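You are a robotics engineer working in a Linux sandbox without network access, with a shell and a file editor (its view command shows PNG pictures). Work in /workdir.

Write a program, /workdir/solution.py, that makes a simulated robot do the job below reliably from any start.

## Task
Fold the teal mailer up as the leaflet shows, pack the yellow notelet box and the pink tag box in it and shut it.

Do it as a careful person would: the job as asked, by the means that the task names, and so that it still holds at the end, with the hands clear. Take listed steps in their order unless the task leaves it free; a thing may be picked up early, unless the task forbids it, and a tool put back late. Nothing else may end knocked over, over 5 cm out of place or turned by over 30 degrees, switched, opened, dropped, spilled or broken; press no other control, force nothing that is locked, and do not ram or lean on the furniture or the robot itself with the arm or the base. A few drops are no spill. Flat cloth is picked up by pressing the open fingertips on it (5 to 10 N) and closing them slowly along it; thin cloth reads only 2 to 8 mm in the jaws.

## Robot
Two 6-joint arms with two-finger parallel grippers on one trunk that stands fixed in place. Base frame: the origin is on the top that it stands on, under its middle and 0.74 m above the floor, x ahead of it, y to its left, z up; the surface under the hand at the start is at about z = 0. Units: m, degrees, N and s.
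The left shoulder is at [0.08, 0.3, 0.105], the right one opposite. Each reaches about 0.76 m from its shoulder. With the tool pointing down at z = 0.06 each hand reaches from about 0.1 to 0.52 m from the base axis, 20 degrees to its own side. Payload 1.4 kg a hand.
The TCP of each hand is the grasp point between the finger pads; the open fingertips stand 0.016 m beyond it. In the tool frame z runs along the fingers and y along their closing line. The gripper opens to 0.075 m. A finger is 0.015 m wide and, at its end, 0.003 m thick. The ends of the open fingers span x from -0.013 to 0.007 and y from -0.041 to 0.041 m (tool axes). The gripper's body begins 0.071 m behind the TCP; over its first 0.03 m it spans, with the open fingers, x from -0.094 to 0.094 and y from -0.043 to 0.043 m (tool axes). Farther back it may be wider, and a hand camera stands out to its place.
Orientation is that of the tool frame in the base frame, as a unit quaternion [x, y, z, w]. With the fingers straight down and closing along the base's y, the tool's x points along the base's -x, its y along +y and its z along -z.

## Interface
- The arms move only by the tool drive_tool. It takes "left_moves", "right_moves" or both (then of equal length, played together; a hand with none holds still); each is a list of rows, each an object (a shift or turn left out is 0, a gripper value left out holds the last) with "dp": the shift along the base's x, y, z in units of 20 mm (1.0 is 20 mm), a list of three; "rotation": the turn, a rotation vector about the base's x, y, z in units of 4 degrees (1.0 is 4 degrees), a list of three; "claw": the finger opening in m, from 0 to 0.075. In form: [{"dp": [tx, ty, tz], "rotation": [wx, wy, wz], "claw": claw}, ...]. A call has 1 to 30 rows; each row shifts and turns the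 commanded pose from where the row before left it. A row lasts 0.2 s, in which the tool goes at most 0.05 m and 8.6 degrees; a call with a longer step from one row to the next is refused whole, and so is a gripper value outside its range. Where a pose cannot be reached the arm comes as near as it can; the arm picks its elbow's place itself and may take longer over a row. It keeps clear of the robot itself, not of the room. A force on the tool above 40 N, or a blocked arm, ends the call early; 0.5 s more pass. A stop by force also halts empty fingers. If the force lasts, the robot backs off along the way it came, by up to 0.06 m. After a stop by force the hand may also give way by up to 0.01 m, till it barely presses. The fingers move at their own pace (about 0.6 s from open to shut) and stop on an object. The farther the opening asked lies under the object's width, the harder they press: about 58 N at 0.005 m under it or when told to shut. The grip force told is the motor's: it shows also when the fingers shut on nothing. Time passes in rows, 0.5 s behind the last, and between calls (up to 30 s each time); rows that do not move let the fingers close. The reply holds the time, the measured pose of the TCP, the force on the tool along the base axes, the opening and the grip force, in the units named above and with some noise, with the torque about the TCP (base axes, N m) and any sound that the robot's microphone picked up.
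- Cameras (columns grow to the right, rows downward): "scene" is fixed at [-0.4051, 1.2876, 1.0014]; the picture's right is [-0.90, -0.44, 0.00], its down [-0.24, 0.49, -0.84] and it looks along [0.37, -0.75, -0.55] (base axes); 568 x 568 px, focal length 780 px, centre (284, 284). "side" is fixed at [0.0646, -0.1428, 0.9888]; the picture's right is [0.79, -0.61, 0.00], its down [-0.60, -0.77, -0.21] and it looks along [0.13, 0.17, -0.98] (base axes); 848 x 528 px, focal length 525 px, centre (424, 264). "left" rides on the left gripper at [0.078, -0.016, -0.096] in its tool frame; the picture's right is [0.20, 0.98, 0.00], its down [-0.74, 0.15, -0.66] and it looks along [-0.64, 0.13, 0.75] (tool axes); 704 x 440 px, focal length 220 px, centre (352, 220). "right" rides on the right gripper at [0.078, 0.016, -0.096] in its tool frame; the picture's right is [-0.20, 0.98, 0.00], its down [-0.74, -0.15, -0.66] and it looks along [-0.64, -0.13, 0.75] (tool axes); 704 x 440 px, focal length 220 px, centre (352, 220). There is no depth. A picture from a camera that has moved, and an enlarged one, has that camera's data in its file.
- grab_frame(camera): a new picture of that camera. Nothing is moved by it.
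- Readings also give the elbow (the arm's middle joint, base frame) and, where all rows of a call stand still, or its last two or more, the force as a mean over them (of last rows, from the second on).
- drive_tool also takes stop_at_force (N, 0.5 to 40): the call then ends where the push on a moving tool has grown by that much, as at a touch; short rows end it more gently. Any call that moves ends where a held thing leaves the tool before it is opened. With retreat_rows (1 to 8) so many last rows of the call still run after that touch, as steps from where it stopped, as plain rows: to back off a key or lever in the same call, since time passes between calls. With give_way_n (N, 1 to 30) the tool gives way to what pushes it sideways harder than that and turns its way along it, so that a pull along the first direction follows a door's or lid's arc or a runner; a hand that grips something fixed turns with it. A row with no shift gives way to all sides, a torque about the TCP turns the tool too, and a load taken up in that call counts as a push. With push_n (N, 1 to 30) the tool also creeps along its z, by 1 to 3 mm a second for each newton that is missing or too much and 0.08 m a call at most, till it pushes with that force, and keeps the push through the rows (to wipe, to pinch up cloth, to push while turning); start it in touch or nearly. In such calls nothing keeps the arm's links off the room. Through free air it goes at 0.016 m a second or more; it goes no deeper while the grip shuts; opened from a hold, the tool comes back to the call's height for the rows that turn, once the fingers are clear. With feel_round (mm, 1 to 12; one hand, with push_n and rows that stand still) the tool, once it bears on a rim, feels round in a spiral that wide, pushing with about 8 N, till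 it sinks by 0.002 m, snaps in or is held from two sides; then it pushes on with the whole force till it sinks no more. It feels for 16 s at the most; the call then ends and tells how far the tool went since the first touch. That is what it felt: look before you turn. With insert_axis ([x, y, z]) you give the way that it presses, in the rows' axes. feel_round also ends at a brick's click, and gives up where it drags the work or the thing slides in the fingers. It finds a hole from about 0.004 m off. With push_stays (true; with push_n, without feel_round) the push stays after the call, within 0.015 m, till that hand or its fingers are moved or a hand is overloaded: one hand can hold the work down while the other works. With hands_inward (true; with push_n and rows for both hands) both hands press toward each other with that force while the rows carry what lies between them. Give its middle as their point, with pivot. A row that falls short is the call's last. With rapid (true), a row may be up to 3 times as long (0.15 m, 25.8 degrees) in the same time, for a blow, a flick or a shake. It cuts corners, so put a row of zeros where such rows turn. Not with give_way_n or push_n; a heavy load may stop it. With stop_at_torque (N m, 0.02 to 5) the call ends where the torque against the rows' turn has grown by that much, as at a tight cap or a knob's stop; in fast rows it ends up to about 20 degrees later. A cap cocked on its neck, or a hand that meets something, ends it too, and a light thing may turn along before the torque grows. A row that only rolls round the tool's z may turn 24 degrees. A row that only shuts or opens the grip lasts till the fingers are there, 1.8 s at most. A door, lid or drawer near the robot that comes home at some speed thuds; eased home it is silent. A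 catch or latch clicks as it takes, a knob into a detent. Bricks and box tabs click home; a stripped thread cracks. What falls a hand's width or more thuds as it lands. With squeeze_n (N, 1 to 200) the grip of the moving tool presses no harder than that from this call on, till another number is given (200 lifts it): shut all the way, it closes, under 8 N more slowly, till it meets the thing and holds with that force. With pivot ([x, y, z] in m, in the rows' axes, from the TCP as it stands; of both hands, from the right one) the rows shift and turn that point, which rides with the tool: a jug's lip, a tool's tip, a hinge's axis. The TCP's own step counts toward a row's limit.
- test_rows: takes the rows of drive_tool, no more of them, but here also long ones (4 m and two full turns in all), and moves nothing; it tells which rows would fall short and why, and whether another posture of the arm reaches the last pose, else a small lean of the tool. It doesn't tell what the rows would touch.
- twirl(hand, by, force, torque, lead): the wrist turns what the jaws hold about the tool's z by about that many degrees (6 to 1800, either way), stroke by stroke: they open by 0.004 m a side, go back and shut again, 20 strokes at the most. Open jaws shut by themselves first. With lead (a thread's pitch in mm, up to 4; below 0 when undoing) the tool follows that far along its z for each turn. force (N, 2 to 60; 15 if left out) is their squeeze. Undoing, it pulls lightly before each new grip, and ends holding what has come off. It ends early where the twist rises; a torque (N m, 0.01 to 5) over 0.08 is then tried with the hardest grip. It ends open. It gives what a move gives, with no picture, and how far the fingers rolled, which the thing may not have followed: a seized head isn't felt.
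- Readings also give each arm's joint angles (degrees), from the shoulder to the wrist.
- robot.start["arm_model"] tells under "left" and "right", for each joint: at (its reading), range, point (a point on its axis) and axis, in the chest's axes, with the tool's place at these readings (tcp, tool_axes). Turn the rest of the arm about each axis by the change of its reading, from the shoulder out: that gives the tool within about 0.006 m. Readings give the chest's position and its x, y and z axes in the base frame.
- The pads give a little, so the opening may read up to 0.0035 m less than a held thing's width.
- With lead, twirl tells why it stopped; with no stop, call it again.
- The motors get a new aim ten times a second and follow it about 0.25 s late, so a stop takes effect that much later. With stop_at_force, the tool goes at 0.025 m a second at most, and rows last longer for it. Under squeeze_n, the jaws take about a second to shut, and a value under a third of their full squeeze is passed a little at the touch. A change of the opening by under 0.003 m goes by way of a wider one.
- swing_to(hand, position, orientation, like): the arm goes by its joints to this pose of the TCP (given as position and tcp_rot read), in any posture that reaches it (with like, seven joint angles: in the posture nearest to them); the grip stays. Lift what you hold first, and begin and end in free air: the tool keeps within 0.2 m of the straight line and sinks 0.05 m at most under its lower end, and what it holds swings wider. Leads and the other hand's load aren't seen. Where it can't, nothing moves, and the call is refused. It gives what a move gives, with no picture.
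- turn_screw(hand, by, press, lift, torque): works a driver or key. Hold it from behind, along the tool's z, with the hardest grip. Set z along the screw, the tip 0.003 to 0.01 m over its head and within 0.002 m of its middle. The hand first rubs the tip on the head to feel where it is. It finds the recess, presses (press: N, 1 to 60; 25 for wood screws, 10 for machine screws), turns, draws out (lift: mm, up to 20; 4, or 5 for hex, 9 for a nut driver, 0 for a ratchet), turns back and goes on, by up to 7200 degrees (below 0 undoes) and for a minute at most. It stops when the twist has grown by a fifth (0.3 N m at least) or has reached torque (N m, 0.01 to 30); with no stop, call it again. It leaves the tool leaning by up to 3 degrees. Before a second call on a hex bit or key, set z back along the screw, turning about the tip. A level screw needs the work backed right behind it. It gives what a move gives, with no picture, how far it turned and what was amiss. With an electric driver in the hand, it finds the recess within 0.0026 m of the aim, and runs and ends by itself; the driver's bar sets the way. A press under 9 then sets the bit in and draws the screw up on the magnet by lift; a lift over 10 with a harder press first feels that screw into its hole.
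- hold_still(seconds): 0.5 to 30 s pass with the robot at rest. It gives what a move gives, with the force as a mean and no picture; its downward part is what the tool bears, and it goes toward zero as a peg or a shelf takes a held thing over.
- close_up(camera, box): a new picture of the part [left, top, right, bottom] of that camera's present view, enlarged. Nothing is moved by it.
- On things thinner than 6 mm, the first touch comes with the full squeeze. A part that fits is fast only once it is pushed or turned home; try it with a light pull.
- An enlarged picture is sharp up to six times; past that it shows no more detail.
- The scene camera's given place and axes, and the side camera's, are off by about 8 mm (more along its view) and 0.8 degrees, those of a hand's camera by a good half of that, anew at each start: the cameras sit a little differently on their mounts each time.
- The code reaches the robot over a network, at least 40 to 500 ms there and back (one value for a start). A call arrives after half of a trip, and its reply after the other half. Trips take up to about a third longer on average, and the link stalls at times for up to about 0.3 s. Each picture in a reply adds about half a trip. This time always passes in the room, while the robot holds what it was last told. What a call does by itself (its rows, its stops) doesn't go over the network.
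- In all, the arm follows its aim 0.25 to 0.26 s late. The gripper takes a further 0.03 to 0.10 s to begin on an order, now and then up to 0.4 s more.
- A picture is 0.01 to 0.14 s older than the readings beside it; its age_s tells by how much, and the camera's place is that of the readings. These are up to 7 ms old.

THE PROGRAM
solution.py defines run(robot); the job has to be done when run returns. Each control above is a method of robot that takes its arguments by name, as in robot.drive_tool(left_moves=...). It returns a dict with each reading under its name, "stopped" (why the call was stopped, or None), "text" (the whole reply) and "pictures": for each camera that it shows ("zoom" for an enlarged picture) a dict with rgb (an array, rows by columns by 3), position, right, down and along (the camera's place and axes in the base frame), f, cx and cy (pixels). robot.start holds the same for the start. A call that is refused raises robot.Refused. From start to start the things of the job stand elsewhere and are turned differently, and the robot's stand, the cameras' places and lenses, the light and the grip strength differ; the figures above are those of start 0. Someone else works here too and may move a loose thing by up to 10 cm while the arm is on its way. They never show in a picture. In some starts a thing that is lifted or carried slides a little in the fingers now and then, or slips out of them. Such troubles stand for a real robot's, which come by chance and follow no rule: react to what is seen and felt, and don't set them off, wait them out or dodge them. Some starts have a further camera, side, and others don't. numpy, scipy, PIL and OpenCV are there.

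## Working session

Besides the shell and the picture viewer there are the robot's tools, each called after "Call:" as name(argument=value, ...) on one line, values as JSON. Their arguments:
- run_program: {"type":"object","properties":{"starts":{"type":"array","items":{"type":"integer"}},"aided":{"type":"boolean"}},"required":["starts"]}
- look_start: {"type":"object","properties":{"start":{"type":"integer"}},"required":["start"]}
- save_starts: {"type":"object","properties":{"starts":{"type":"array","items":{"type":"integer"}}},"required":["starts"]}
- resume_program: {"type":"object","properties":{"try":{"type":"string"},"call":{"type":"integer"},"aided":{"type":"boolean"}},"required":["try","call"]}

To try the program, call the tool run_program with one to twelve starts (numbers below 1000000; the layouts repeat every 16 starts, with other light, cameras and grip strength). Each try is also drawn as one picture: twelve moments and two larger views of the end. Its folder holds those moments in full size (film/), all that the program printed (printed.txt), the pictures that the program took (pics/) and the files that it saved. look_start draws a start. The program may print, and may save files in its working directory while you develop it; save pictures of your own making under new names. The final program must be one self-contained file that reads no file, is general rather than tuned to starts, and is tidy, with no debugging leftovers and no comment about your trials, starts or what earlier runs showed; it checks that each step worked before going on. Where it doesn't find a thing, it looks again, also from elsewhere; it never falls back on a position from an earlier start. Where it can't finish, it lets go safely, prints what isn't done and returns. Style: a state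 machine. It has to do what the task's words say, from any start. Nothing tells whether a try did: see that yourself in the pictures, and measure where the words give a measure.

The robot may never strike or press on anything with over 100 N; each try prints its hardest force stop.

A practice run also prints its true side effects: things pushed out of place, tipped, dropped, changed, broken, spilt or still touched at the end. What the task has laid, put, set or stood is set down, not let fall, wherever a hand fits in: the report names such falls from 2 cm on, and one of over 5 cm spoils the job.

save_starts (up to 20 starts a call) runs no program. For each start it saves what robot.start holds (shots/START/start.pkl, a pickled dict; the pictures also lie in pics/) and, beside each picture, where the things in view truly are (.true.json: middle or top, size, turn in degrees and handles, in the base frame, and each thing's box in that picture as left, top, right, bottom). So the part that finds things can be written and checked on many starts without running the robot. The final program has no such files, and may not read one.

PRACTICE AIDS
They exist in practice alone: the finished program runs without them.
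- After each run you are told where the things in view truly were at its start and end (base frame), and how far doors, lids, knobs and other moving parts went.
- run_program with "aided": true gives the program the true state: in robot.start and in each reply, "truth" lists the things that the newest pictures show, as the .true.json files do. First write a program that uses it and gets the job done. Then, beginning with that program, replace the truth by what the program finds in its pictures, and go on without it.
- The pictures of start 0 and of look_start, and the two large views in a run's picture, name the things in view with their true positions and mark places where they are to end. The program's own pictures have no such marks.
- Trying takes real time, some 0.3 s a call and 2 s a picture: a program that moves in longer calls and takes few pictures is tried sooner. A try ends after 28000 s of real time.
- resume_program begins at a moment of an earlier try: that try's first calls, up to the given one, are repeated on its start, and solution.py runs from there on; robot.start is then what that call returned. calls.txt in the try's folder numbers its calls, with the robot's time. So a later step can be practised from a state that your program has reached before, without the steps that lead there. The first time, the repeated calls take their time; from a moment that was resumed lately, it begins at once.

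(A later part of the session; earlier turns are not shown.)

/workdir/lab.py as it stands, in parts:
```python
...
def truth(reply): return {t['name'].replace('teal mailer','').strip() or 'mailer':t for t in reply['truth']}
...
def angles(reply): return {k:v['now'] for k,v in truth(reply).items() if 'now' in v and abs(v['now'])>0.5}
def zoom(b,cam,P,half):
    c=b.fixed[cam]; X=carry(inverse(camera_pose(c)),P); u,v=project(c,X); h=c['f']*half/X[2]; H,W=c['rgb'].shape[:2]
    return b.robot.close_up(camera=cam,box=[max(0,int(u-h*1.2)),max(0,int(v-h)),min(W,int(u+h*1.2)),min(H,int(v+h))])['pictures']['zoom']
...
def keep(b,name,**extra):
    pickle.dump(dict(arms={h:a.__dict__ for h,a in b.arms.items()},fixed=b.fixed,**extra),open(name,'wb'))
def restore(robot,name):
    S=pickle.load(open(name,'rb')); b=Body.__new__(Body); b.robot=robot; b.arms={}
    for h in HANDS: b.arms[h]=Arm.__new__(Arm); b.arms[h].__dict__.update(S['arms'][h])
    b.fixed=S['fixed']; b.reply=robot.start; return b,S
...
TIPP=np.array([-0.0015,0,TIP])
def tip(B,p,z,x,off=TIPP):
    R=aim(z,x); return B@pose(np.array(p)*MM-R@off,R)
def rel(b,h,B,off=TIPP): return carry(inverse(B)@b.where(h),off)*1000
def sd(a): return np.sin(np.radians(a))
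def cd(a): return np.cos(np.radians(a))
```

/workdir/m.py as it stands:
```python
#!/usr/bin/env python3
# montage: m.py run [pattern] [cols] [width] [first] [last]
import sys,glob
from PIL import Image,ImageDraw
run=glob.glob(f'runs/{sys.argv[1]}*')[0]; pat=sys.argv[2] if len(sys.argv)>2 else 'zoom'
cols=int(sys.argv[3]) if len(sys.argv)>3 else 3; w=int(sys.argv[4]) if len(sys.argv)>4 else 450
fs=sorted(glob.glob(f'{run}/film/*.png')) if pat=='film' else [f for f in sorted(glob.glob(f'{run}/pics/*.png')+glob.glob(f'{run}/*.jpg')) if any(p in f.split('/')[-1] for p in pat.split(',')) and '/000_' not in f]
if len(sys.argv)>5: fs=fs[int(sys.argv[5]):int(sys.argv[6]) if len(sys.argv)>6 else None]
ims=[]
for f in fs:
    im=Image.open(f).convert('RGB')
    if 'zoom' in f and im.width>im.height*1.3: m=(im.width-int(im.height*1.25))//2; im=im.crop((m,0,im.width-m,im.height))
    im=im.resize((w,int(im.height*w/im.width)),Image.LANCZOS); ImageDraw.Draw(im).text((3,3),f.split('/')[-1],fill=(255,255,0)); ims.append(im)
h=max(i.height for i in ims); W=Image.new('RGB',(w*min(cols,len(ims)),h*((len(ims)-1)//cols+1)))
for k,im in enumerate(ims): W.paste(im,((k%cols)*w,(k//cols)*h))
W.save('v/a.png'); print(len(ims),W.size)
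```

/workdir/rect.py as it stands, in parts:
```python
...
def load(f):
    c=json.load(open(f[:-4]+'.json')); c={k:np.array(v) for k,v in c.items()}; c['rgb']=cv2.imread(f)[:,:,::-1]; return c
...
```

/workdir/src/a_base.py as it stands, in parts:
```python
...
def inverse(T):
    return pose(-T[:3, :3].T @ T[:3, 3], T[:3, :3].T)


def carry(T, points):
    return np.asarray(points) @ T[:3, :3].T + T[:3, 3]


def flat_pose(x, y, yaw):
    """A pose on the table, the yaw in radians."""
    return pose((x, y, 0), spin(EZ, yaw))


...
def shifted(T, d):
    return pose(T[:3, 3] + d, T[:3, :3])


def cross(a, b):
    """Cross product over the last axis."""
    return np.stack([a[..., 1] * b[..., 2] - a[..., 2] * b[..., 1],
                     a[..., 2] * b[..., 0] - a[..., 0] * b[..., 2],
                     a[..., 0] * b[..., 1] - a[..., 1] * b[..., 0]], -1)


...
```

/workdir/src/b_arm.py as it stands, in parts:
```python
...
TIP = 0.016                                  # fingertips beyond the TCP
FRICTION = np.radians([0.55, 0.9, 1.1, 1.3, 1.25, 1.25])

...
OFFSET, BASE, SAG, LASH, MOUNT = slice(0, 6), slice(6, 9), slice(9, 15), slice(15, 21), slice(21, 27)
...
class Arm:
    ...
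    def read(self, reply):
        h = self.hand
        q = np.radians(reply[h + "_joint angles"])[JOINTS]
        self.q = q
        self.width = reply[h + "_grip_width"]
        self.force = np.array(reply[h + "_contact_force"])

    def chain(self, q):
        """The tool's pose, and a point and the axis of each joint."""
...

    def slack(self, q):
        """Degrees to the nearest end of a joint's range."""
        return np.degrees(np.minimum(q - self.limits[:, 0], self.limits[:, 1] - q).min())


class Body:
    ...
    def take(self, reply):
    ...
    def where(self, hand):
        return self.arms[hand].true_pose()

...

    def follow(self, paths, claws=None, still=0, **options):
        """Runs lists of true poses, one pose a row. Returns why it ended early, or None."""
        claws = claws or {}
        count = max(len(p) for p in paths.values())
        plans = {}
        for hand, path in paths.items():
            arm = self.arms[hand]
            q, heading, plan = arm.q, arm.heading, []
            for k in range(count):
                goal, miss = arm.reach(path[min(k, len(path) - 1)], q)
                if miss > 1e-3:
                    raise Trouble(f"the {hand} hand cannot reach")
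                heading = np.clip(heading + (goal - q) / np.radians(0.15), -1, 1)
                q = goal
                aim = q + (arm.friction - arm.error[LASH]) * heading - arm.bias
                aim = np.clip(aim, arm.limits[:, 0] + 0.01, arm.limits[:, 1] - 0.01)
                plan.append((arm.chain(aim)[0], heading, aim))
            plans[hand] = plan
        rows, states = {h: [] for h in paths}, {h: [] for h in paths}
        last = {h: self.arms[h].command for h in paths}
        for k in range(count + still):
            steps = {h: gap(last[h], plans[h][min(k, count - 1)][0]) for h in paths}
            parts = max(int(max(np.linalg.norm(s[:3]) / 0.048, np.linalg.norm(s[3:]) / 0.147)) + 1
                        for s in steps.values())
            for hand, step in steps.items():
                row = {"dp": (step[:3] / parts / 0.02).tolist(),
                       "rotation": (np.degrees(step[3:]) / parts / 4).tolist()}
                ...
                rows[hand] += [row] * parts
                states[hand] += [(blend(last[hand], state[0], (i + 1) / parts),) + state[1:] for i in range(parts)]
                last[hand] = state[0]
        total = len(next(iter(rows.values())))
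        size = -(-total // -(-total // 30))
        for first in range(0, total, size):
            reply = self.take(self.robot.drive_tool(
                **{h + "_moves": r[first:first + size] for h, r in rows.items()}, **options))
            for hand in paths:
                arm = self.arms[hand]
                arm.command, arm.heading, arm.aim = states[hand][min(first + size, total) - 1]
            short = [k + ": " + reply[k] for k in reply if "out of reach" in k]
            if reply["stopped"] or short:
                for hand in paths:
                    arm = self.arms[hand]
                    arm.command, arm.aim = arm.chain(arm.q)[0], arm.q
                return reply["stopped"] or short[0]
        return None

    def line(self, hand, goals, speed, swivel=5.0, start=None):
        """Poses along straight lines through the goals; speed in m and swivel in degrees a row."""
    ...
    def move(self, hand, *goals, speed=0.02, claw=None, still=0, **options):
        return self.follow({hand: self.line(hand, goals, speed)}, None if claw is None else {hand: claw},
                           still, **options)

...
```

Call:
resume_program(try="runs/006_start6", call=36, aided=true)

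```text
start 6: the program ran to its end; ended at 135 s after 24 calls; force stops 1, the hardest at 41 N; side effects: order box lid is still touched; picture: runs/008_start6/film.png
truly, at the start (base frame, m): teal mailer middle [0.148, 0.029, 0.002], turned -102.0 degrees; yellow notelet box middle [0.258, 0.342, 0.009], turned -118.0 degrees; teal mailer inside top [0.152, 0.028, 0.003], turned -102.0 degrees; pink tag box middle [0.237, -0.314, 0.009], turned 84.0 degrees; teal mailer left lid wing middle [0.335, 0.09, 0.002], turned to 0.0 degrees (shut 90.0, open 0.0); teal mailer right lid wing middle [0.295, -0.102, 0.002], turned to 0.0 degrees (shut 90.0, open 0.0); teal mailer left back ear middle [0.253, 0.119, 0.002], turned to 0.0 degrees (shut 90.0, open 0.0); teal mailer left inner wall middle [0.185, 0.206, 0.002], turned to 0.0 degrees (shut 90.0, open 0.0); teal mailer left wall top middle [0.179, 0.175, 0.002], turned to 0.0 degrees (shut 90.0, open 0.0); teal mailer left outer wall middle [0.172, 0.144, 0.002], turned to -0.0 degrees (shut 90.0, open 0.0); teal mailer tuck flap middle [0.393, -0.022, 0.002], turned to -0.0 degrees (shut 90.0, open 0.0); teal mailer right back ear middle [0.208, -0.096, 0.002], turned to 0.0 degrees (shut 90.0, open 0.0); mailer leaflet middle [0.556, 0.011, 0.133], turned -80.0 degrees; teal mailer lid middle [0.314, -0.006, 0.002], turned to -0.0 degrees (shut 90.0, open 0.0); teal mailer right inner wall middle [0.111, -0.149, 0.002], turned to 0.0 degrees (shut 90.0, open 0.0); teal mailer back wall middle [0.232, 0.011, 0.002], turned to -0.0 degrees (shut 90.0, open 0.0)
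truly, at the end (base frame, m): teal mailer middle [0.149, 0.033, 0.002], turned -101.0 degrees; yellow notelet box middle [0.258, 0.342, 0.009], turned -118.0 degrees; teal mailer inside top [0.153, 0.032, 0.003], turned -101.0 degrees; pink tag box middle [0.237, -0.314, 0.009], turned 84.0 degrees; teal mailer right lid wing middle [0.297, -0.097, 0.002], turned to 0.1 degrees (shut 90.0, open 0.0); teal mailer lid middle [0.315, -0.001, 0.002], turned to 0.0 degrees (shut 90.0, open 0.0); teal mailer left lid wing middle [0.336, 0.095, 0.002], turned to 0.0 degrees (shut 90.0, open 0.0); teal mailer right back ear middle [0.21, -0.092, 0.002], turned to 0.1 degrees (shut 90.0, open 0.0); teal mailer tuck flap middle [0.394, -0.017, 0.002], turned to 0.1 degrees (shut 90.0, open 0.0); teal mailer back wall middle [0.233, 0.016, 0.002], turned to -0.0 degrees (shut 90.0, open 0.0); teal mailer left back ear middle [0.254, 0.124, 0.002], turned to 0.0 degrees (shut 90.0, open 0.0); teal mailer right outer wall middle [0.126, -0.082, 0.002], turned to 0.0 degrees (shut 90.0, open 0.0); teal mailer left outer wall middle [0.173, 0.148, 0.002], turned to -0.0 degrees (shut 90.0, open 0.0); teal mailer left wall top middle [0.179, 0.18, 0.002], turned to -0.0 degrees (shut 90.0, open 0.0); teal mailer left inner wall middle [0.185, 0.211, 0.002], turned to -0.0 degrees (shut 90.0, open 0.0); teal mailer right wall top middle [0.12, -0.114, 0.002], turned to -0.0 degrees (shut 90.0, open 0.0)
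truly, parts that move: teal mailer left lid wing turns from 90 (shut) to 0 (open) degrees: 0 at the start, 0 to 0 on the way, 0 at the end; teal mailer right lid wing turns from 90 (shut) to 0 (open) degrees: 0 at the start, 0 to 0.1 on the way, 0.1 at the end; teal mailer left back ear turns from 90 (shut) to 0 (open) degrees: 0 at the start, 0 to 0 on the way, 0 at the end; teal mailer left inner wall turns from 90 (shut) to 0 (open) degrees: 0 at the start, 0 to 0 on the way, -0 at the end; teal mailer left wall top turns from 90 (shut) to 0 (open) degrees: 0 at the start, 0 to 0 on the way, -0 at the end; teal mailer left outer wall turns from 90 (shut) to 0 (open) degrees: -0 at the start, -0 to -0 on the way, -0 at the end; teal mailer tuck flap turns from 90 (shut) to 0 (open) degrees: -0 at the start, -0 to 0.1 on the way, 0.1 at the end; teal mailer right back ear turns from 90 (shut) to 0 (open) degrees: 0 at the start, 0 to 0.1 on the way, 0.1 at the end
down [-135.4  166.5   -1.9] [0.2 0.  4.2] {} ([0.149, 0.032], -102.0)
push [-132.4  165.2   -2.1] [1.5 7.7 7.9] {} ([0.149, 0.033], -101.0)
15 [-111.8  162.1    6.8] [-0.3 -0.1 -1.1] {} ([0.149, 0.033], -101.0)
30 [-109.   164.    14.1] [-0.9  0.6 -2. ] {} ([0.149, 0.033], -101.0)
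45 [-101.3  165.5   23.9] [ 0.   0.4 -1.5] {} ([0.149, 0.033], -101.0)
60 [-91.4 164.6  30.9] [ 0.4  0.7 -1.1] {} ([0.149, 0.033], -101.0)
off [-133.   165.1   41.4] [ 0.1 -0.8 -1.6] {} ([0.149, 0.033], -101.0)
10s [-133.5  166.1   42.7] [ 0.4 -1.  -1.5] {} ([0.149, 0.033], -101.0)
```

```bash
cd /workdir; python3 - <<'EOF'
from lab import *
np.set_printoptions(precision=2)
L=pickle.load(open('runs/008_start6/stiff.pkl','rb'))
B=flat_pose(0.148,0.029,np.radians(-101.8))
for e,t,F,T in L: print(np.degrees(e),t,F,carry(inverse(B)@T,TIPP)*1000)
E=np.array([l[0] for l in L]);Tq=np.array([l[1] for l in L])
for j in range(6): print(j,np.polyfit(E[:,j],-Tq[:,j],1))
EOF
```

```text
[ 0.58  1.42  1.48 -4.36 -0.66  0.91] [-1.06 -2.43 -2.41  0.23 -0.3   0.05] [-0.6 -5.7 13.1] [172.59 141.31  -0.86]
[ 0.94  2.34  2.26 -6.07  2.26 -0.86] [-1.27 -3.24 -2.99  0.56 -0.58  0.18] [-1.8 -7.2 18.2] [172.52 141.    -1.52]
[ 1.44  3.4   2.94 -7.91  2.76  1.41] [-1.8  -4.57 -4.01  0.88 -0.74  0.05] [ -3.1 -11.4  25.8] [172.77 140.99  -2.82]
[ 0.79  2.72  2.32 -5.99  5.92 -1.36] [-0.68 -3.55 -3.2   0.68 -1.35  0.33] [-3.  -5.  20.5] [172.63 141.02  -2.02]
[ 2.84  3.65  2.39 -8.6   2.62  1.93] [-2.52 -5.41 -4.04  1.56 -0.6  -0.09] [ -5.6 -16.8  31.4] [171.83 139.93  -4.45]
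[ 1.25  3.45  1.4  -7.8   5.12 -1.41] [-1.44 -4.37 -3.11  1.42 -1.15  0.18] [ -5.5 -10.5  25.9] [172.44 140.13  -3.8 ]
[ 2.09  2.19  2.85 -6.38  2.72  1.42] [-1.93 -3.71 -3.41  0.72 -0.32 -0.08] [ -2.4 -12.2  21.7] [171.96 141.11  -1.8 ]
[0. 0. 0. 0. 0. 0.] [-0.15 -0.16  0.05  0.19  0.02  0.01] [-0.8 -1.1  1.2] [168.11 142.16   1.27]
[ 0.74  2.34  0.46 -4.2   2.56 -1.56] [-0.99 -3.04 -1.94  1.16 -0.68  0.1 ] [-5.  -8.  18.1] [169.59 142.93  -1.57]
[-0.08  2.32  1.37 -3.14  0.83 -0.77] [-0.79 -3.24 -2.    0.08 -0.57  0.13] [-0.9 -4.1 11.3] [ 48.29 167.3    0.28]
0 [41.27  0.5 ]
1 [73.06  0.33]
2 [63.44  0.77]
3 [8.39 0.05]
4 [9.97 0.21]
5 [ 4.47 -0.08]
```

```bash
cd /workdir
python3 - <<'EOF'
s=open('src/b_arm.py').read()
s=s.replace('''FRICTION = np.radians''','''STIFFNESS = np.array([80.0, 80.0, 80.0, 10.0, 10.0, 10.0])
TIP_POINT = np.array([-0.0015, 0, TIP])
FRICTION = np.radians''')
s=s.replace('''    def slack(self, q):''','''    def torques(self, q, force):
        """Joint torques that make the fingertips push with this force."""
        T, P, A = self.chain(q)
        return cross(A, carry(T, TIP_POINT) - P) @ force

    def slack(self, q):''')
s=s.replace("def follow(self, paths, claws=None, still=0, **options):","def follow(self, paths, claws=None, still=0, pushes=None, **options):")
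s=s.replace("claws = claws or {}","claws, pushes = claws or {}, pushes or {}")
s=s.replace('''                aim = q + (arm.friction - arm.error[LASH]) * heading - arm.bias
''','''                aim = q + (arm.friction - arm.error[LASH]) * heading - arm.bias
                if hand in pushes:
                    push = np.atleast_2d(pushes[hand])
                    aim = aim + arm.torques(q, push[min(k, len(push) - 1)]) / STIFFNESS
''')
s=s.replace('''                for hand in paths:
                    arm = self.arms[hand]
                    arm.command, arm.aim = arm.chain(arm.q)[0], arm.q''','''                for hand in HANDS if reply["stopped"] else paths:
                    arm = self.arms[hand]
                    arm.command, arm.aim = arm.chain(arm.q)[0], arm.q''')
open('src/b_arm.py','w').write(s)
EOF
cat >> lab.py <<'EOF'
def say(b,B,t,h='left'):
    T=truth(b.reply); print(t,rel(b,h,B),B[:3,:3].T@b.arms[h].force,angles(b.reply),(T['mailer']['centre'][:2],T['mailer']['yaw']) if 'mailer' in T else '')
def press(b,h,B,T,F,height=0.012):
    b.move(h,shifted(T,height*EZ),speed=0.03,still=1)
    path=b.line(h,[T],0.003); n=len(path)
    b.follow({h:path+[T]*4},pushes={h:np.outer([0]*n+[.25,.5,.75,1],-F*EZ)},still=1)
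EOF
cat > solution.py <<'EOF'
import sys; sys.path.insert(0,'/workdir')
from lab import *
def run(robot):
    b,S=restore(robot,'/workdir/runs/006_start6/state.pkl'); B=flat_pose(0.148,0.029,np.radians(-101.8)); R=B[:3,:3]
    hz=(-sd(25),0,-cd(25))
    b.move('right',tip(B,(45,170,30),hz,(0,-1,0)),speed=0.03)
    press(b,'right',B,tip(B,(45,170,2),hz,(0,-1,0)),15); say(b,B,'hold','right')
    z=(sd(30),0,-cd(30)); L=lambda u,w: tip(B,(u,178,w),z,(0,-1,0))
    b.move('left',L(-140,30),speed=0.03)
    zoom(b,'side',carry(B,(-0.11,0.18,0.02)),0.05)
    press(b,'left',B,L(-135,-1),2); say(b,B,'down')
    b.follow({'left':b.line('left',[L(-126,-1)],0.002)},pushes={'left':R@[6,0,-2]},still=2); say(b,B,'push')
    zoom(b,'side',carry(B,(-0.11,0.18,0.02)),0.05)
    arc=lambda a,r: L(-77-r*cd(a),r*sd(a))
    for a0,a1 in ((0,15),(15,30),(30,45),(45,60)):
        A=np.linspace(a0,a1,5)[1:]
        b.follow({'left':[arc(a,49) for a in A]},pushes={'left':[R@(4*np.array([cd(a),0,-sd(a)])+1*np.array([sd(a),0,cd(a)])) for a in A]},still=1); say(b,B,a1)
    zoom(b,'side',carry(B,(-0.11,0.18,0.02)),0.05)
    b.move('left',arc(50,75),speed=0.005,still=1); say(b,B,'off')
    b.take(robot.hold_still(seconds=10)); say(b,B,'10s')
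    keep(b,'state.pkl')
EOF
```

```text
(no output)
```

Call:
resume_program(try="runs/006_start6", call=36, aided=true)

```text
start 6: the program ran to its end; ended at 120 s after 16 calls; force stops 0; side effects: order box lid is still touched; picture: runs/009_start6/film.png
truly, at the start (base frame, m): teal mailer middle [0.148, 0.029, 0.002], turned -102.0 degrees; yellow notelet box middle [0.258, 0.342, 0.009], turned -118.0 degrees; teal mailer inside top [0.152, 0.028, 0.003], turned -102.0 degrees; pink tag box middle [0.237, -0.314, 0.009], turned 84.0 degrees; teal mailer left lid wing middle [0.335, 0.09, 0.002], turned to 0.0 degrees (shut 90.0, open 0.0); teal mailer right lid wing middle [0.295, -0.102, 0.002], turned to 0.0 degrees (shut 90.0, open 0.0); teal mailer left back ear middle [0.253, 0.119, 0.002], turned to 0.0 degrees (shut 90.0, open 0.0); teal mailer left inner wall middle [0.185, 0.206, 0.002], turned to 0.0 degrees (shut 90.0, open 0.0); teal mailer left wall top middle [0.179, 0.175, 0.002], turned to 0.0 degrees (shut 90.0, open 0.0); teal mailer left outer wall middle [0.172, 0.144, 0.002], turned to -0.0 degrees (shut 90.0, open 0.0); teal mailer tuck flap middle [0.393, -0.022, 0.002], turned to -0.0 degrees (shut 90.0, open 0.0); teal mailer right back ear middle [0.208, -0.096, 0.002], turned to 0.0 degrees (shut 90.0, open 0.0); mailer leaflet middle [0.556, 0.011, 0.133], turned -80.0 degrees; teal mailer lid middle [0.314, -0.006, 0.002], turned to -0.0 degrees (shut 90.0, open 0.0); teal mailer right inner wall middle [0.111, -0.149, 0.002], turned to 0.0 degrees (shut 90.0, open 0.0); teal mailer back wall middle [0.232, 0.011, 0.002], turned to -0.0 degrees (shut 90.0, open 0.0)
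truly, at the end (base frame, m): teal mailer middle [0.148, 0.029, 0.002], turned -102.0 degrees; yellow notelet box middle [0.258, 0.342, 0.009], turned -118.0 degrees; teal mailer inside top [0.152, 0.028, 0.003], turned -102.0 degrees; pink tag box middle [0.237, -0.314, 0.009], turned 84.0 degrees; teal mailer right lid wing middle [0.295, -0.102, 0.002], turned to 0.2 degrees (shut 90.0, open 0.0); teal mailer lid middle [0.314, -0.006, 0.001], turned to 0.0 degrees (shut 90.0, open 0.0); teal mailer left lid wing middle [0.335, 0.09, 0.002], turned to 1.0 degrees (shut 90.0, open 0.0); teal mailer tuck flap middle [0.393, -0.022, 0.002], turned to 0.1 degrees (shut 90.0, open 0.0); teal mailer back wall middle [0.232, 0.011, 0.002], turned to -0.0 degrees (shut 90.0, open 0.0); teal mailer right back ear middle [0.208, -0.096, 0.002], turned to 0.1 degrees (shut 90.0, open 0.0); teal mailer left back ear middle [0.253, 0.119, 0.002], turned to 0.0 degrees (shut 90.0, open 0.0); teal mailer right outer wall middle [0.124, -0.087, 0.002], turned to 0.0 degrees (shut 90.0, open 0.0); teal mailer left outer wall middle [0.172, 0.144, 0.002], turned to -0.0 degrees (shut 90.0, open 0.0); teal mailer left wall top middle [0.179, 0.175, 0.002], turned to -0.0 degrees (shut 90.0, open 0.0); teal mailer right wall top middle [0.118, -0.118, 0.002], turned to -0.0 degrees (shut 90.0, open 0.0); teal mailer left inner wall middle [0.185, 0.206, 0.002], turned to -0.0 degrees (shut 90.0, open 0.0)
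truly, parts that move: teal mailer left lid wing turns from 90 (shut) to 0 (open) degrees: 0 at the start, 0 to 1 on the way, 1 at the end; teal mailer right lid wing turns from 90 (shut) to 0 (open) degrees: 0 at the start, 0 to 0.2 on the way, 0.2 at the end; teal mailer left back ear turns from 90 (shut) to 0 (open) degrees: 0 at the start, 0 to 0 on the way, 0 at the end; teal mailer left inner wall turns from 90 (shut) to 0 (open) degrees: 0 at the start, 0 to 0 on the way, -0 at the end; teal mailer left wall top turns from 90 (shut) to 0 (open) degrees: 0 at the start, 0 to 0 on the way, -0 at the end; teal mailer left outer wall turns from 90 (shut) to 0 (open) degrees: -0 at the start, -0 to -0 on the way, -0 at the end; teal mailer tuck flap turns from 90 (shut) to 0 (open) degrees: -0 at the start, -0 to 0.1 on the way, 0.1 at the end; teal mailer right back ear turns from 90 (shut) to 0 (open) degrees: 0 at the start, 0 to 0.1 on the way, 0.1 at the end
hold [ 48.2 168.9  -1.5] [-0.7 -0.6 19.6] {} ([0.148, 0.029], -102.0)
down [-135.   177.9   -2.3] [ 1.4 -0.7  3.6] {} ([0.148, 0.029], -102.0)
push [-127.3  178.    -1.5] [-6.8 -3.3 -0.6] {} ([0.148, 0.029], -102.0)
15 [-108.  173.   16.] [-0.6  0.5 -1.4] {'left lid wing': 1.0} ([0.148, 0.029], -102.0)
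30 [-105.4  173.2   23.7] [-0.   0.2 -0.6] {'left lid wing': 1.0} ([0.148, 0.029], -102.0)
45 [-101.9  173.9   30.1] [ 0.1 -0.6 -1.2] {'left lid wing': 1.0} ([0.148, 0.029], -102.0)
60 [-96.4 174.4  34.6] [-0.3  1.  -1.3] {'left lid wing': 1.0} ([0.148, 0.029], -102.0)
off [-126.5  175.6   54.5] [ 1.5 -0.1 -1.7] {'left lid wing': 1.0} ([0.148, 0.029], -102.0)
10s [-127.7  177.1   55.7] [-0.6 -0.8 -0.5] {'left lid wing': 1.0} ([0.148, 0.029], -102.0)
```

```bash
cd /workdir; cat > solution.py <<'EOF'
import sys; sys.path.insert(0,'/workdir')
from lab import *
def run(robot):
    b,S=restore(robot,'/workdir/runs/006_start6/state.pkl'); B=flat_pose(0.148,0.029,np.radians(-101.8)); R=B[:3,:3]
    hz=(-sd(25),0,-cd(25))
    b.move('right',tip(B,(45,170,30),hz,(0,-1,0)),speed=0.03)
    press(b,'right',B,tip(B,(45,170,2),hz,(0,-1,0)),15)
    zoom(b,'side',carry(B,(-0.11,0.18,0.02)),0.05)
    for tilt,claw,F in ((30,0,6),(5,0,6),(15,0.04,6),(40,0.04,6),(62,0.04,6),(50,0,6)):
        z=(sd(tilt),0,-cd(tilt)); sgn=np.sign(aim(z,(0,-1,0))[0,1]); off=TIPP+[0,-sgn*(claw/2+(0.001 if claw else 0)),0]
        L=lambda u,w: tip(B,(u,178,w),z,(0,-1,0),off)
        b.move('left',L(-140,30),speed=0.03,claw=claw)
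        press(b,'left',B,L(-133,-1),2); o=f'{tilt} {claw} down{rel(b,"left",B,off)[::2]} '
        b.follow({'left':b.line('left',[L(-127,-1)],0.002)},pushes={'left':R@[F,0,-2]},still=1); p=rel(b,'left',B,off); o+=f'push{p[::2]}'
        for dz,fz in ((0,0),(0,1),(0,2),(1,3),(3,3),(6,3)):
            b.follow({'left':[L(p[0],p[2]+dz)]*2},pushes={'left':R@[F,0,fz]}); a=angles(b.reply).get('left lid wing',0); r=rel(b,'left',B,off)
            o+=f' |{r[::2]} {a}'
            if r[0]>p[0]+6: break
        print(o)
        if a>5: zoom(b,'side',carry(B,(-0.11,0.18,0.02)),0.05)
        b.move('left',shifted(b.where('left'),R@[-0.02,0,0.01]),speed=0.01,still=1); a=angles(b.reply).get('left lid wing',0); print('   left at',a)
        if a>1.5:
            press(b,'left',B,L(-112,2),6,0.03); b.move('left',L(-112,30)); print('   flattened',angles(b.reply))
    keep(b,'state.pkl')
EOF
```

```text
(no output)
```

Call:
resume_program(try="runs/006_start6", call=36, aided=true)

```text
start 6: the program ran to its end; ended at 168 s after 59 calls; force stops 0; side effects: order box lid is still touched; picture: runs/010_start6/film.png
truly, at the start (base frame, m): teal mailer middle [0.148, 0.029, 0.002], turned -102.0 degrees; yellow notelet box middle [0.258, 0.342, 0.009], turned -118.0 degrees; teal mailer inside top [0.152, 0.028, 0.003], turned -102.0 degrees; pink tag box middle [0.237, -0.314, 0.009], turned 84.0 degrees; teal mailer left lid wing middle [0.335, 0.09, 0.002], turned to 0.0 degrees (shut 90.0, open 0.0); teal mailer right lid wing middle [0.295, -0.102, 0.002], turned to 0.0 degrees (shut 90.0, open 0.0); teal mailer left back ear middle [0.253, 0.119, 0.002], turned to 0.0 degrees (shut 90.0, open 0.0); teal mailer left inner wall middle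 [0.185, 0.206, 0.002], turned to 0.0 degrees (shut 90.0, open 0.0); teal mailer left wall top middle [0.179, 0.175, 0.002], turned to 0.0 degrees (shut 90.0, open 0.0); teal mailer left outer wall middle [0.172, 0.144, 0.002], turned to -0.0 degrees (shut 90.0, open 0.0); teal mailer tuck flap middle [0.393, -0.022, 0.002], turned to -0.0 degrees (shut 90.0, open 0.0); teal mailer right back ear middle [0.208, -0.096, 0.002], turned to 0.0 degrees (shut 90.0, open 0.0); mailer leaflet middle [0.556, 0.011, 0.133], turned -80.0 degrees; teal mailer lid middle [0.314, -0.006, 0.002], turned to -0.0 degrees (shut 90.0, open 0.0); teal mailer right inner wall middle [0.111, -0.149, 0.002], turned to 0.0 degrees (shut 90.0, open 0.0); teal mailer back wall middle [0.232, 0.011, 0.002], turned to -0.0 degrees (shut 90.0, open 0.0)
truly, at the end (base frame, m): teal mailer middle [0.148, 0.029, 0.002], turned -102.0 degrees; yellow notelet box middle [0.258, 0.342, 0.009], turned -118.0 degrees; teal mailer inside top [0.152, 0.028, 0.003], turned -102.0 degrees; pink tag box middle [0.237, -0.314, 0.009], turned 84.0 degrees; teal mailer left lid wing middle [0.335, 0.09, 0.002], turned to 0.0 degrees (shut 90.0, open 0.0); teal mailer right lid wing middle [0.295, -0.103, 0.002], turned to 0.3 degrees (shut 90.0, open 0.0); teal mailer lid middle [0.314, -0.006, 0.001], turned to 0.0 degrees (shut 90.0, open 0.0); teal mailer tuck flap middle [0.393, -0.023, 0.002], turned to 0.1 degrees (shut 90.0, open 0.0); teal mailer left back ear middle [0.253, 0.119, 0.002], turned to 0.0 degrees (shut 90.0, open 0.0); teal mailer back wall middle [0.232, 0.011, 0.002], turned to -0.1 degrees (shut 90.0, open 0.0); teal mailer right back ear middle [0.208, -0.096, 0.002], turned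 to 0.1 degrees (shut 90.0, open 0.0); teal mailer left outer wall middle [0.173, 0.144, 0.002], turned to -0.0 degrees (shut 90.0, open 0.0); teal mailer left wall top middle [0.179, 0.175, 0.002], turned to -0.0 degrees (shut 90.0, open 0.0); teal mailer right outer wall middle [0.124, -0.086, 0.002], turned to 0.0 degrees (shut 90.0, open 0.0); teal mailer left inner wall middle [0.186, 0.206, 0.002], turned to -0.0 degrees (shut 90.0, open 0.0); teal mailer right wall top middle [0.117, -0.118, 0.002], turned to -0.0 degrees (shut 90.0, open 0.0)
truly, parts that move: teal mailer left lid wing turns from 90 (shut) to 0 (open) degrees: 0 at the start, 0 to 8.4 on the way, 0 at the end; teal mailer right lid wing turns from 90 (shut) to 0 (open) degrees: 0 at the start, 0 to 0.3 on the way, 0.3 at the end; teal mailer left back ear turns from 90 (shut) to 0 (open) degrees: 0 at the start, 0 to 0 on the way, 0 at the end; teal mailer left inner wall turns from 90 (shut) to 0 (open) degrees: 0 at the start, 0 to 0 on the way, -0 at the end; teal mailer left wall top turns from 90 (shut) to 0 (open) degrees: 0 at the start, 0 to 0 on the way, -0 at the end; teal mailer left outer wall turns from 90 (shut) to 0 (open) degrees: -0 at the start, -0 to -0 on the way, -0 at the end; teal mailer tuck flap turns from 90 (shut) to 0 (open) degrees: -0 at the start, -0 to 0.1 on the way, 0.1 at the end; teal mailer right back ear turns from 90 (shut) to 0 (open) degrees: 0 at the start, 0 to 0.1 on the way, 0.1 at the end
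30 0 down[-133.5   -2.1] push[-127.3   -1.7] |[-125.5    0.9] 0 |[-106.7    6.5] 0
   left at 0
5 0 down[-134.1   -2.1] push[-128.1   -1.5] |[-127.8   -1.4] 0 |[-128.7   -1.6] 0 |[-128.    -1.9] 0 |[-128.6   -1.4] 0.6 |[-127.7    4.1] 6.8 |[-127.5    4.5] 6.8
   left at 0.6
15 0.04 down[-134.9   -1.7] push[-126.9   -1.9] |[-126.5   -1.7] 0 |[-126.7   -1.8] 0 |[-126.4   -1.8] 0 |[-126.6   -1.3] 0.7 |[-126.3   -1.3] 0.9 |[-126.4    4.2] 7.5
   left at 0.7
40 0.04 down[-133.7    1.3] push[-110.     1.7] |[-92.4   5.4] 0
   left at 0
62 0.04 down[-132.3   -1.9] push[-125.7   -1.5] |[-125.2   -1.3] 0 |[-125.2   -1.1] 0 |[-124.3    2.4] 2.1 |[-124.8    1.7] 1.4 |[-124.5    4.9] 4.3 |[-124.     6.9] 7.4
   left at 0
50 0 down[-134.7   -0.8] push[-112.3    2. ] |[-97.6   4.8] 0
   left at 0
```

```bash
cd /workdir
cat > solution.py <<'EOF'
import sys; sys.path.insert(0,'/workdir')
from lab import *
def run(robot):
    b,S=restore(robot,'/workdir/runs/006_start6/state.pkl'); B=flat_pose(0.148,0.029,np.radians(-101.8)); R=B[:3,:3]
    hz=(-sd(35),0,-cd(35))
    b.move('right',tip(B,(55,170,30),hz,(0,-1,0)),speed=0.03)
    press(b,'right',B,tip(B,(55,170,2),hz,(0,-1,0)),15)
    zoom(b,'side',carry(B,(-0.11,0.18,0.02)),0.05)
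    W=lambda: angles(b.reply).get('left lid wing',0)
    F=lambda: (R.T@b.arms['left'].force)[::2]
    L=lambda u,w,t: tip(B,(u,178,w),(sd(t),0,-cd(t)),(0,-1,0))
    b.move('left',L(-140,30,8),speed=0.03)
    press(b,'left',B,L(-133,-1,8),2)
    b.follow({'left':b.line('left',[L(-127,-1,8)],0.002)},pushes={'left':R@[6,0,-2]},still=1)
    arc=lambda a,r,t: L(-77-r*cd(a),r*sd(a)-1,t)
    for a0 in range(0,50,10):
        A=np.linspace(a0,a0+10,4)[1:]
        b.follow({'left':[arc(a,50,8+a*0.4) for a in A]},pushes={'left':[R@(5*np.array([cd(a),0,-sd(a)])+2*np.array([sd(a),0,cd(a)])) for a in A]}); print(a0+10,rel(b,'left',B)[::2],F(),W())
    zoom(b,'side',carry(B,(-0.11,0.18,0.02)),0.05)
    b.move('left',L(-145,35,30),speed=0.008,still=1); print('off',W())
    b.take(robot.hold_still(seconds=10)); print('10s',W())
    for goal in (75,100,125,150):
        a0=W()-12
        b.move('left',arc(a0,65,50),arc(a0,38,50),speed=0.01); o=''
        AA=np.linspace(a0,goal-4,4)
        for a1,a2 in zip(AA,AA[1:]):
            b.follow({'left':[arc(a,38,50-max(0,a-90)*0.3) for a in np.linspace(a1,a2,6)[1:]]},pushes={'left':R@[sd(a2),0,cd(a2)]},still=1); o+=f'{F()} {W()} '
        if goal==125: zoom(b,'side',carry(B,(-0.08,0.18,0.02)),0.06)
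        b.follow({'left':[arc(a,38,50) for a in np.linspace(goal,max(goal-85,10),12)]}); o+=f' released {W()}'
        b.take(robot.hold_still(seconds=5)); o+=f' 5s {W()}'
        b.take(robot.hold_still(seconds=25)); print(goal,o,'30s',W())
    keep(b,'state.pkl')
EOF
```

```text
(no output)
```

Call:
resume_program(try="runs/006_start6", call=36, aided=true)

```text
start 6: the program ran to its end; ended at 289 s after 45 calls; force stops 2, the hardest at 40 N; side effects: order box lid is still touched; picture: runs/011_start6/film.png
truly, at the start (base frame, m): teal mailer middle [0.148, 0.029, 0.002], turned -102.0 degrees; yellow notelet box middle [0.258, 0.342, 0.009], turned -118.0 degrees; teal mailer inside top [0.152, 0.028, 0.003], turned -102.0 degrees; pink tag box middle [0.237, -0.314, 0.009], turned 84.0 degrees; teal mailer left lid wing middle [0.335, 0.09, 0.002], turned to 0.0 degrees (shut 90.0, open 0.0); teal mailer right lid wing middle [0.295, -0.102, 0.002], turned to 0.0 degrees (shut 90.0, open 0.0); teal mailer left back ear middle [0.253, 0.119, 0.002], turned to 0.0 degrees (shut 90.0, open 0.0); teal mailer left inner wall middle [0.185, 0.206, 0.002], turned to 0.0 degrees (shut 90.0, open 0.0); teal mailer left wall top middle [0.179, 0.175, 0.002], turned to 0.0 degrees (shut 90.0, open 0.0); teal mailer left outer wall middle [0.172, 0.144, 0.002], turned to -0.0 degrees (shut 90.0, open 0.0); teal mailer tuck flap middle [0.393, -0.022, 0.002], turned to -0.0 degrees (shut 90.0, open 0.0); teal mailer right back ear middle [0.208, -0.096, 0.002], turned to 0.0 degrees (shut 90.0, open 0.0); mailer leaflet middle [0.556, 0.011, 0.133], turned -80.0 degrees; teal mailer lid middle [0.314, -0.006, 0.002], turned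 to -0.0 degrees (shut 90.0, open 0.0); teal mailer right inner wall middle [0.111, -0.149, 0.002], turned to 0.0 degrees (shut 90.0, open 0.0); teal mailer back wall middle [0.232, 0.011, 0.002], turned to -0.0 degrees (shut 90.0, open 0.0)
truly, at the end (base frame, m): teal mailer middle [0.135, 0.0, 0.002], turned -115.0 degrees; yellow notelet box middle [0.258, 0.342, 0.009], turned -118.0 degrees; teal mailer inside top [0.139, -0.001, 0.003], turned -115.0 degrees; pink tag box middle [0.237, -0.314, 0.009], turned 84.0 degrees; teal mailer lid middle [0.288, -0.072, 0.002], turned to 0.0 degrees (shut 90.0, open 0.0); teal mailer tuck flap middle [0.361, -0.106, 0.002], turned to 0.1 degrees (shut 90.0, open 0.0); teal mailer left lid wing middle [0.329, 0.013, 0.014], turned to 35.5 degrees (shut 90.0, open 0.0); teal mailer back wall middle [0.213, -0.036, 0.002], turned to -0.0 degrees (shut 90.0, open 0.0); teal mailer left back ear middle [0.258, 0.064, 0.002], turned to 0.1 degrees (shut 90.0, open 0.0); teal mailer right lid wing middle [0.247, -0.161, 0.002], turned to 0.3 degrees (shut 90.0, open 0.0); teal mailer right back ear middle [0.164, -0.135, 0.002], turned to 0.3 degrees (shut 90.0, open 0.0); teal mailer left inner wall middle [0.212, 0.165, 0.002], turned to 0.0 degrees (shut 90.0, open 0.0); teal mailer left wall top middle [0.199, 0.136, 0.002], turned to 0.0 degrees (shut 90.0, open 0.0); teal mailer left outer wall middle [0.185, 0.107, 0.002], turned to -0.0 degrees (shut 90.0, open 0.0); teal mailer right outer wall middle [0.085, -0.106, 0.002], turned to -0.0 degrees (shut 90.0, open 0.0); teal mailer right wall top middle [0.071, -0.135, 0.002], turned to 0.0 degrees (shut 90.0, open 0.0)
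truly, parts that move: teal mailer left lid wing turns from 90 (shut) to 0 (open) degrees: 0 at the start, 0 to 86.3 on the way, 35.5 at the end; teal mailer right lid wing turns from 90 (shut) to 0 (open) degrees: 0 at the start, 0 to 0.3 on the way, 0.3 at the end; teal mailer left back ear turns from 90 (shut) to 0 (open) degrees: 0 at the start, 0 to 0.1 on the way, 0.1 at the end; teal mailer left inner wall turns from 90 (shut) to 0 (open) degrees: 0 at the start, 0 to 0 on the way, 0 at the end; teal mailer left wall top turns from 90 (shut) to 0 (open) degrees: 0 at the start, 0 to 0 on the way, 0 at the end; teal mailer left outer wall turns from 90 (shut) to 0 (open) degrees: -0 at the start, -0 to -0 on the way, -0 at the end; teal mailer tuck flap turns from 90 (shut) to 0 (open) degrees: -0 at the start, -0 to 0.1 on the way, 0.1 at the end; teal mailer right back ear turns from 90 (shut) to 0 (open) degrees: 0 at the start, 0 to 0.3 on the way, 0.3 at the end
10 [-109.5   11.7] [ 0.5 -0.8] 0.7
20 [-101.6   17.6] [ 0.  -0.6] 0.7
30 [-101.7   23.9] [-0.2 -0.6] 0.7
40 [-99.4  30.5] [ 0.9 -0.4] 0.7
50 [-98.7  32.6] [ 0.5 -0.3] 0.7
off 0.7
10s 0.7
75 [-0.8 -1.7] 0 [-0.7 -2.3] 0 [-1.7 -0.3] 0  released 0 5s 0 30s 0
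100 [-3.2 -2.2] 6.3 [-7.9  0. ] 31.1 [-2.6  5.3] 83.8  released 12.7 5s 10.1 30s 7.0
125 [-0.3 -2. ] 44.0 [-2.8  0. ] 72.5 [-1.6 -1.4] 86.3  released 47.4 5s 47.4 30s 47.4
150 [-0.6 -0.7] 47.4 [-1.2 -0.4] 49.4 [-1.8  1.6] 25.3  released 35.4 5s 35.4 30s 35.5
```

```bash
cd /workdir; cat > solution.py <<'EOF'
import sys; sys.path.insert(0,'/workdir')
from lab import *
def run(robot):
    b,S=restore(robot,'/workdir/runs/006_start6/state.pkl'); B=flat_pose(0.148,0.029,np.radians(-101.8)); R=B[:3,:3]
    hz=(-sd(35),0,-cd(35))
    b.move('right',tip(B,(55,170,30),hz,(0,-1,0)),speed=0.03)
    press(b,'right',B,tip(B,(55,170,2),hz,(0,-1,0)),15)
    zoom(b,'side',carry(B,(-0.11,0.18,0.02)),0.05)
    W=lambda: angles(b.reply).get('left lid wing',0)
    F=lambda: (R.T@b.arms['left'].force)[::2]
    P=lambda: rel(b,'left',B)[::2]
    L=lambda u,w,t: tip(B,(u,178,w),(sd(t),0,-cd(t)),(0,-1,0))
    arc=lambda a,r,t: L(-77-r*cd(a),r*sd(a)-1,t)
    for t0,N in ((8,6),(0,7),(-5,7),(4,9)):
        b.move('left',L(-140,30,t0),speed=0.03)
        press(b,'left',B,L(-135,-3,t0),3); o=f'{t0} down{P()}'
        b.follow({'left':b.line('left',[L(-127,-2,t0)],0.002)},pushes={'left':R@[N,0,-2]},still=1); p=P(); o+=f' push{p}{F()}'
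        r=-77-p[0]; ok=abs(r-50)<4
        for A in ([0,0,0,0],[1,2,3,4],[5,6,7,8],[10,12,14,16],[19,22,25,28],[32,36,40,44]):
            if not ok: break
            b.follow({'left':[arc(a,r,t0+a*0.4) for a in A]},pushes={'left':[R@(N*np.array([cd(a),0,-sd(a)])+1*np.array([sd(a),0,cd(a)])) for a in A]}); p=P(); o+=f' |{p}{F()} {W()}'
            ok=np.hypot(p[0]+77,p[1])>r-6
        print(o)
        if ok: break
    if not ok: return
    zoom(b,'side',carry(B,(-0.11,0.18,0.02)),0.05)
    b.follow({'left':b.line('left',[L(-140,30,30)],0.006)}); print('off',W())
    b.take(robot.hold_still(seconds=10)); print('10s',W())
    for goal in (75,100,125,150):
        a0=max(W()-18,4); T=lambda a: 62-max(0,a-90)*0.4
        b.move('left',arc(a0,65,62),arc(a0,40,62),speed=0.01); o=''
        AA=np.linspace(a0,goal-4,4)
        for a1,a2 in zip(AA,AA[1:]):
            b.follow({'left':[arc(a,40,T(a)) for a in np.linspace(a1,a2,6)[1:]]},pushes={'left':R@[sd(a2),0,cd(a2)]},still=1); o+=f'{F()} {W()} '
        if goal==125: zoom(b,'side',carry(B,(-0.08,0.18,0.02)),0.06)
        b.follow({'left':[arc(a,40,T(a)) for a in np.linspace(goal,max(goal-85,10),12)]}); o+=f' released {W()}'
        b.take(robot.hold_still(seconds=15)); print(goal,o,'15s',W())
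    keep(b,'state.pkl')
EOF
```

```text
(no output)
```

Call:
resume_program(try="runs/006_start6", call=36, aided=true)

```text
start 6: the program ran to its end; ended at 240 s after 50 calls; force stops 0; side effects: order box lid is still touched; picture: runs/012_start6/film.png
truly, at the start (base frame, m): teal mailer middle [0.148, 0.029, 0.002], turned -102.0 degrees; yellow notelet box middle [0.258, 0.342, 0.009], turned -118.0 degrees; teal mailer inside top [0.152, 0.028, 0.003], turned -102.0 degrees; pink tag box middle [0.237, -0.314, 0.009], turned 84.0 degrees; teal mailer left lid wing middle [0.335, 0.09, 0.002], turned to 0.0 degrees (shut 90.0, open 0.0); teal mailer right lid wing middle [0.295, -0.102, 0.002], turned to 0.0 degrees (shut 90.0, open 0.0); teal mailer left back ear middle [0.253, 0.119, 0.002], turned to 0.0 degrees (shut 90.0, open 0.0); teal mailer left inner wall middle [0.185, 0.206, 0.002], turned to 0.0 degrees (shut 90.0, open 0.0); teal mailer left wall top middle [0.179, 0.175, 0.002], turned to 0.0 degrees (shut 90.0, open 0.0); teal mailer left outer wall middle [0.172, 0.144, 0.002], turned to -0.0 degrees (shut 90.0, open 0.0); teal mailer tuck flap middle [0.393, -0.022, 0.002], turned to -0.0 degrees (shut 90.0, open 0.0); teal mailer right back ear middle [0.208, -0.096, 0.002], turned to 0.0 degrees (shut 90.0, open 0.0); mailer leaflet middle [0.556, 0.011, 0.133], turned -80.0 degrees; teal mailer lid middle [0.314, -0.006, 0.002], turned to -0.0 degrees (shut 90.0, open 0.0); teal mailer right inner wall middle [0.111, -0.149, 0.002], turned to 0.0 degrees (shut 90.0, open 0.0); teal mailer back wall middle [0.232, 0.011, 0.002], turned to -0.0 degrees (shut 90.0, open 0.0)
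truly, at the end (base frame, m): teal mailer middle [0.15, 0.03, 0.002], turned -103.0 degrees; yellow notelet box middle [0.258, 0.342, 0.009], turned -118.0 degrees; teal mailer inside top [0.154, 0.029, 0.003], turned -103.0 degrees; pink tag box middle [0.237, -0.314, 0.009], turned 84.0 degrees; teal mailer right lid wing middle [0.295, -0.103, 0.002], turned to 0.4 degrees (shut 90.0, open 0.0); teal mailer left lid wing middle [0.333, 0.072, 0.023], turned to 80.7 degrees (shut 90.0, open 0.0); teal mailer lid middle [0.315, -0.007, 0.001], turned to 0.1 degrees (shut 90.0, open 0.0); teal mailer right back ear middle [0.208, -0.095, 0.002], turned to 0.2 degrees (shut 90.0, open 0.0); teal mailer tuck flap middle [0.393, -0.024, 0.002], turned to 0.2 degrees (shut 90.0, open 0.0); teal mailer left back ear middle [0.256, 0.119, 0.002], turned to 0.0 degrees (shut 90.0, open 0.0); teal mailer back wall middle [0.233, 0.011, 0.002], turned to -0.1 degrees (shut 90.0, open 0.0); teal mailer right outer wall middle [0.124, -0.085, 0.002], turned to 0.0 degrees (shut 90.0, open 0.0); teal mailer left outer wall middle [0.175, 0.145, 0.002], turned to -0.0 degrees (shut 90.0, open 0.0); teal mailer left wall top middle [0.182, 0.176, 0.002], turned to -0.0 degrees (shut 90.0, open 0.0); teal mailer right wall top middle [0.117, -0.116, 0.002], turned to -0.0 degrees (shut 90.0, open 0.0); teal mailer left inner wall middle [0.189, 0.207, 0.002], turned to -0.0 degrees (shut 90.0, open 0.0)
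truly, parts that move: teal mailer left lid wing turns from 90 (shut) to 0 (open) degrees: 0 at the start, 0 to 154 on the way, 80.7 at the end; teal mailer right lid wing turns from 90 (shut) to 0 (open) degrees: 0 at the start, 0 to 0.4 on the way, 0.4 at the end; teal mailer left back ear turns from 90 (shut) to 0 (open) degrees: 0 at the start, 0 to 0 on the way, 0 at the end; teal mailer left inner wall turns from 90 (shut) to 0 (open) degrees: 0 at the start, 0 to 0 on the way, -0 at the end; teal mailer left wall top turns from 90 (shut) to 0 (open) degrees: 0 at the start, 0 to 0 on the way, -0 at the end; teal mailer left outer wall turns from 90 (shut) to 0 (open) degrees: -0 at the start, -0 to -0 on the way, -0 at the end; teal mailer tuck flap turns from 90 (shut) to 0 (open) degrees: -0 at the start, -0 to 0.2 on the way, 0.2 at the end; teal mailer right back ear turns from 90 (shut) to 0 (open) degrees: 0 at the start, 0 to 0.2 on the way, 0.2 at the end
8 down[-135.7   -2. ] push[-127.8   -1.7][-8.6 -0.1] |[-128.1   -1.9][-6.6 -1.1] 0 |[-127.8   -0.5][-4.5 -0.4] 1.5 |[-127.9    1.2][-3.8 -0.8] 3.2 |[-107.6   14.2][-0.1 -0.6] 0.6
0 down[-133.6   -1.7] push[-128.1   -1.8][-8.8  1.2] |[-127.7   -2.1][-4.3 -0.3] 0 |[-128.    -1.9][-5.2 -0.5] 0.6 |[-128.1    0.1][-4.7  0.3] 2.8 |[-126.8    5.9][-6.7 -0.8] 9.8 |[-125.3   13.3][-4.4 -0.9] 19.4 |[-122.7   20. ][-4.1  0.4] 27.7
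off 8.3
10s 8.3
75 [-7.9  0.7] 22.5 [-6.   2.9] 54.9 [-2.7  3.1] 81.3  released 18.5 15s 12.0
100 [-0.8 -1.2] 41.0 [-3.3 -1.1] 69.2 [-2.6 -0.8] 98.6  released 49.8 15s 49.8
125 [-2.8 -0.3] 68.3 [-2.2 -1. ] 94.9 [-2.5 -0.4] 128.1  released 67.0 15s 67.0
150 [-2.2 -1.8] 86.7 [-1.3 -1.5] 122.6 [-1.1  0.2] 154.0  released 80.7 15s 80.7
```

```bash
cd /workdir
cat > solution.py <<'EOF'
import sys; sys.path.insert(0,'/workdir')
from lab import *
def run(robot):
    b,S=restore(robot,'/workdir/runs/012_start6/state.pkl'); B=flat_pose(0.150,0.030,np.radians(-102.6)); R=B[:3,:3]
    W=lambda: angles(b.reply).get('left lid wing',0)
    F=lambda: (R.T@b.arms['left'].force)[::2]
    L=lambda u,w,t: tip(B,(u,178,w),(sd(t),0,-cd(t)),(0,-1,0))
    arc=lambda a,r,t: L(-77-r*cd(a),r*sd(a)-1,t)
    T=lambda a: 62-max(0,a-90)*0.4
    def go(a0,a1,push=1): b.follow({'left':[arc(a,40,T(a)) for a in np.linspace(a0,a1,12)[1:]]},pushes={'left':R@[sd(a1),0,cd(a1)]*push},still=1)
    def wait(t): b.take(robot.hold_still(seconds=t))
    go(65,135); o=f'{W()}'; wait(30); wait(30); o+=f' {W()}'; go(135,65,0); print('held 60s',o,'->',W())
    for k in range(4):
        go(65,140); o=W(); go(140,65,0); print('again',o,'->',W())
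    go(65,160); print(W(),F())
    for f in (3,8,15):
        b.follow({'left':[arc(172,40,25)]*4},pushes={'left':-f*EZ},still=1); print(f,W(),F())
    zoom(b,'side',carry(B,(-0.06,0.18,0.02)),0.06)
    go(165,65,0); print('flat ->',W())
    go(65,160); b.follow({'left':[arc(172,40,25)]*4},pushes={'left':-15*EZ},still=1); wait(30); print(W()); go(165,65,0); print('flat 30s ->',W())
    wait(30); wait(30); print('later',W())
    b.move('left',arc(65,85,40),L(-60,85,10),L(-50,38,10),speed=0.01)
    for u in (-70,-85,-100,-110):
        b.move('left',L(u,36 if u>-105 else 25,10),speed=0.005,still=1); o=W(); b.move('left',L(-55,38,10),speed=0.01); print('opened to',o,'->',W())
    keep(b,'state.pkl')
EOF
```

```text
(no output)
```

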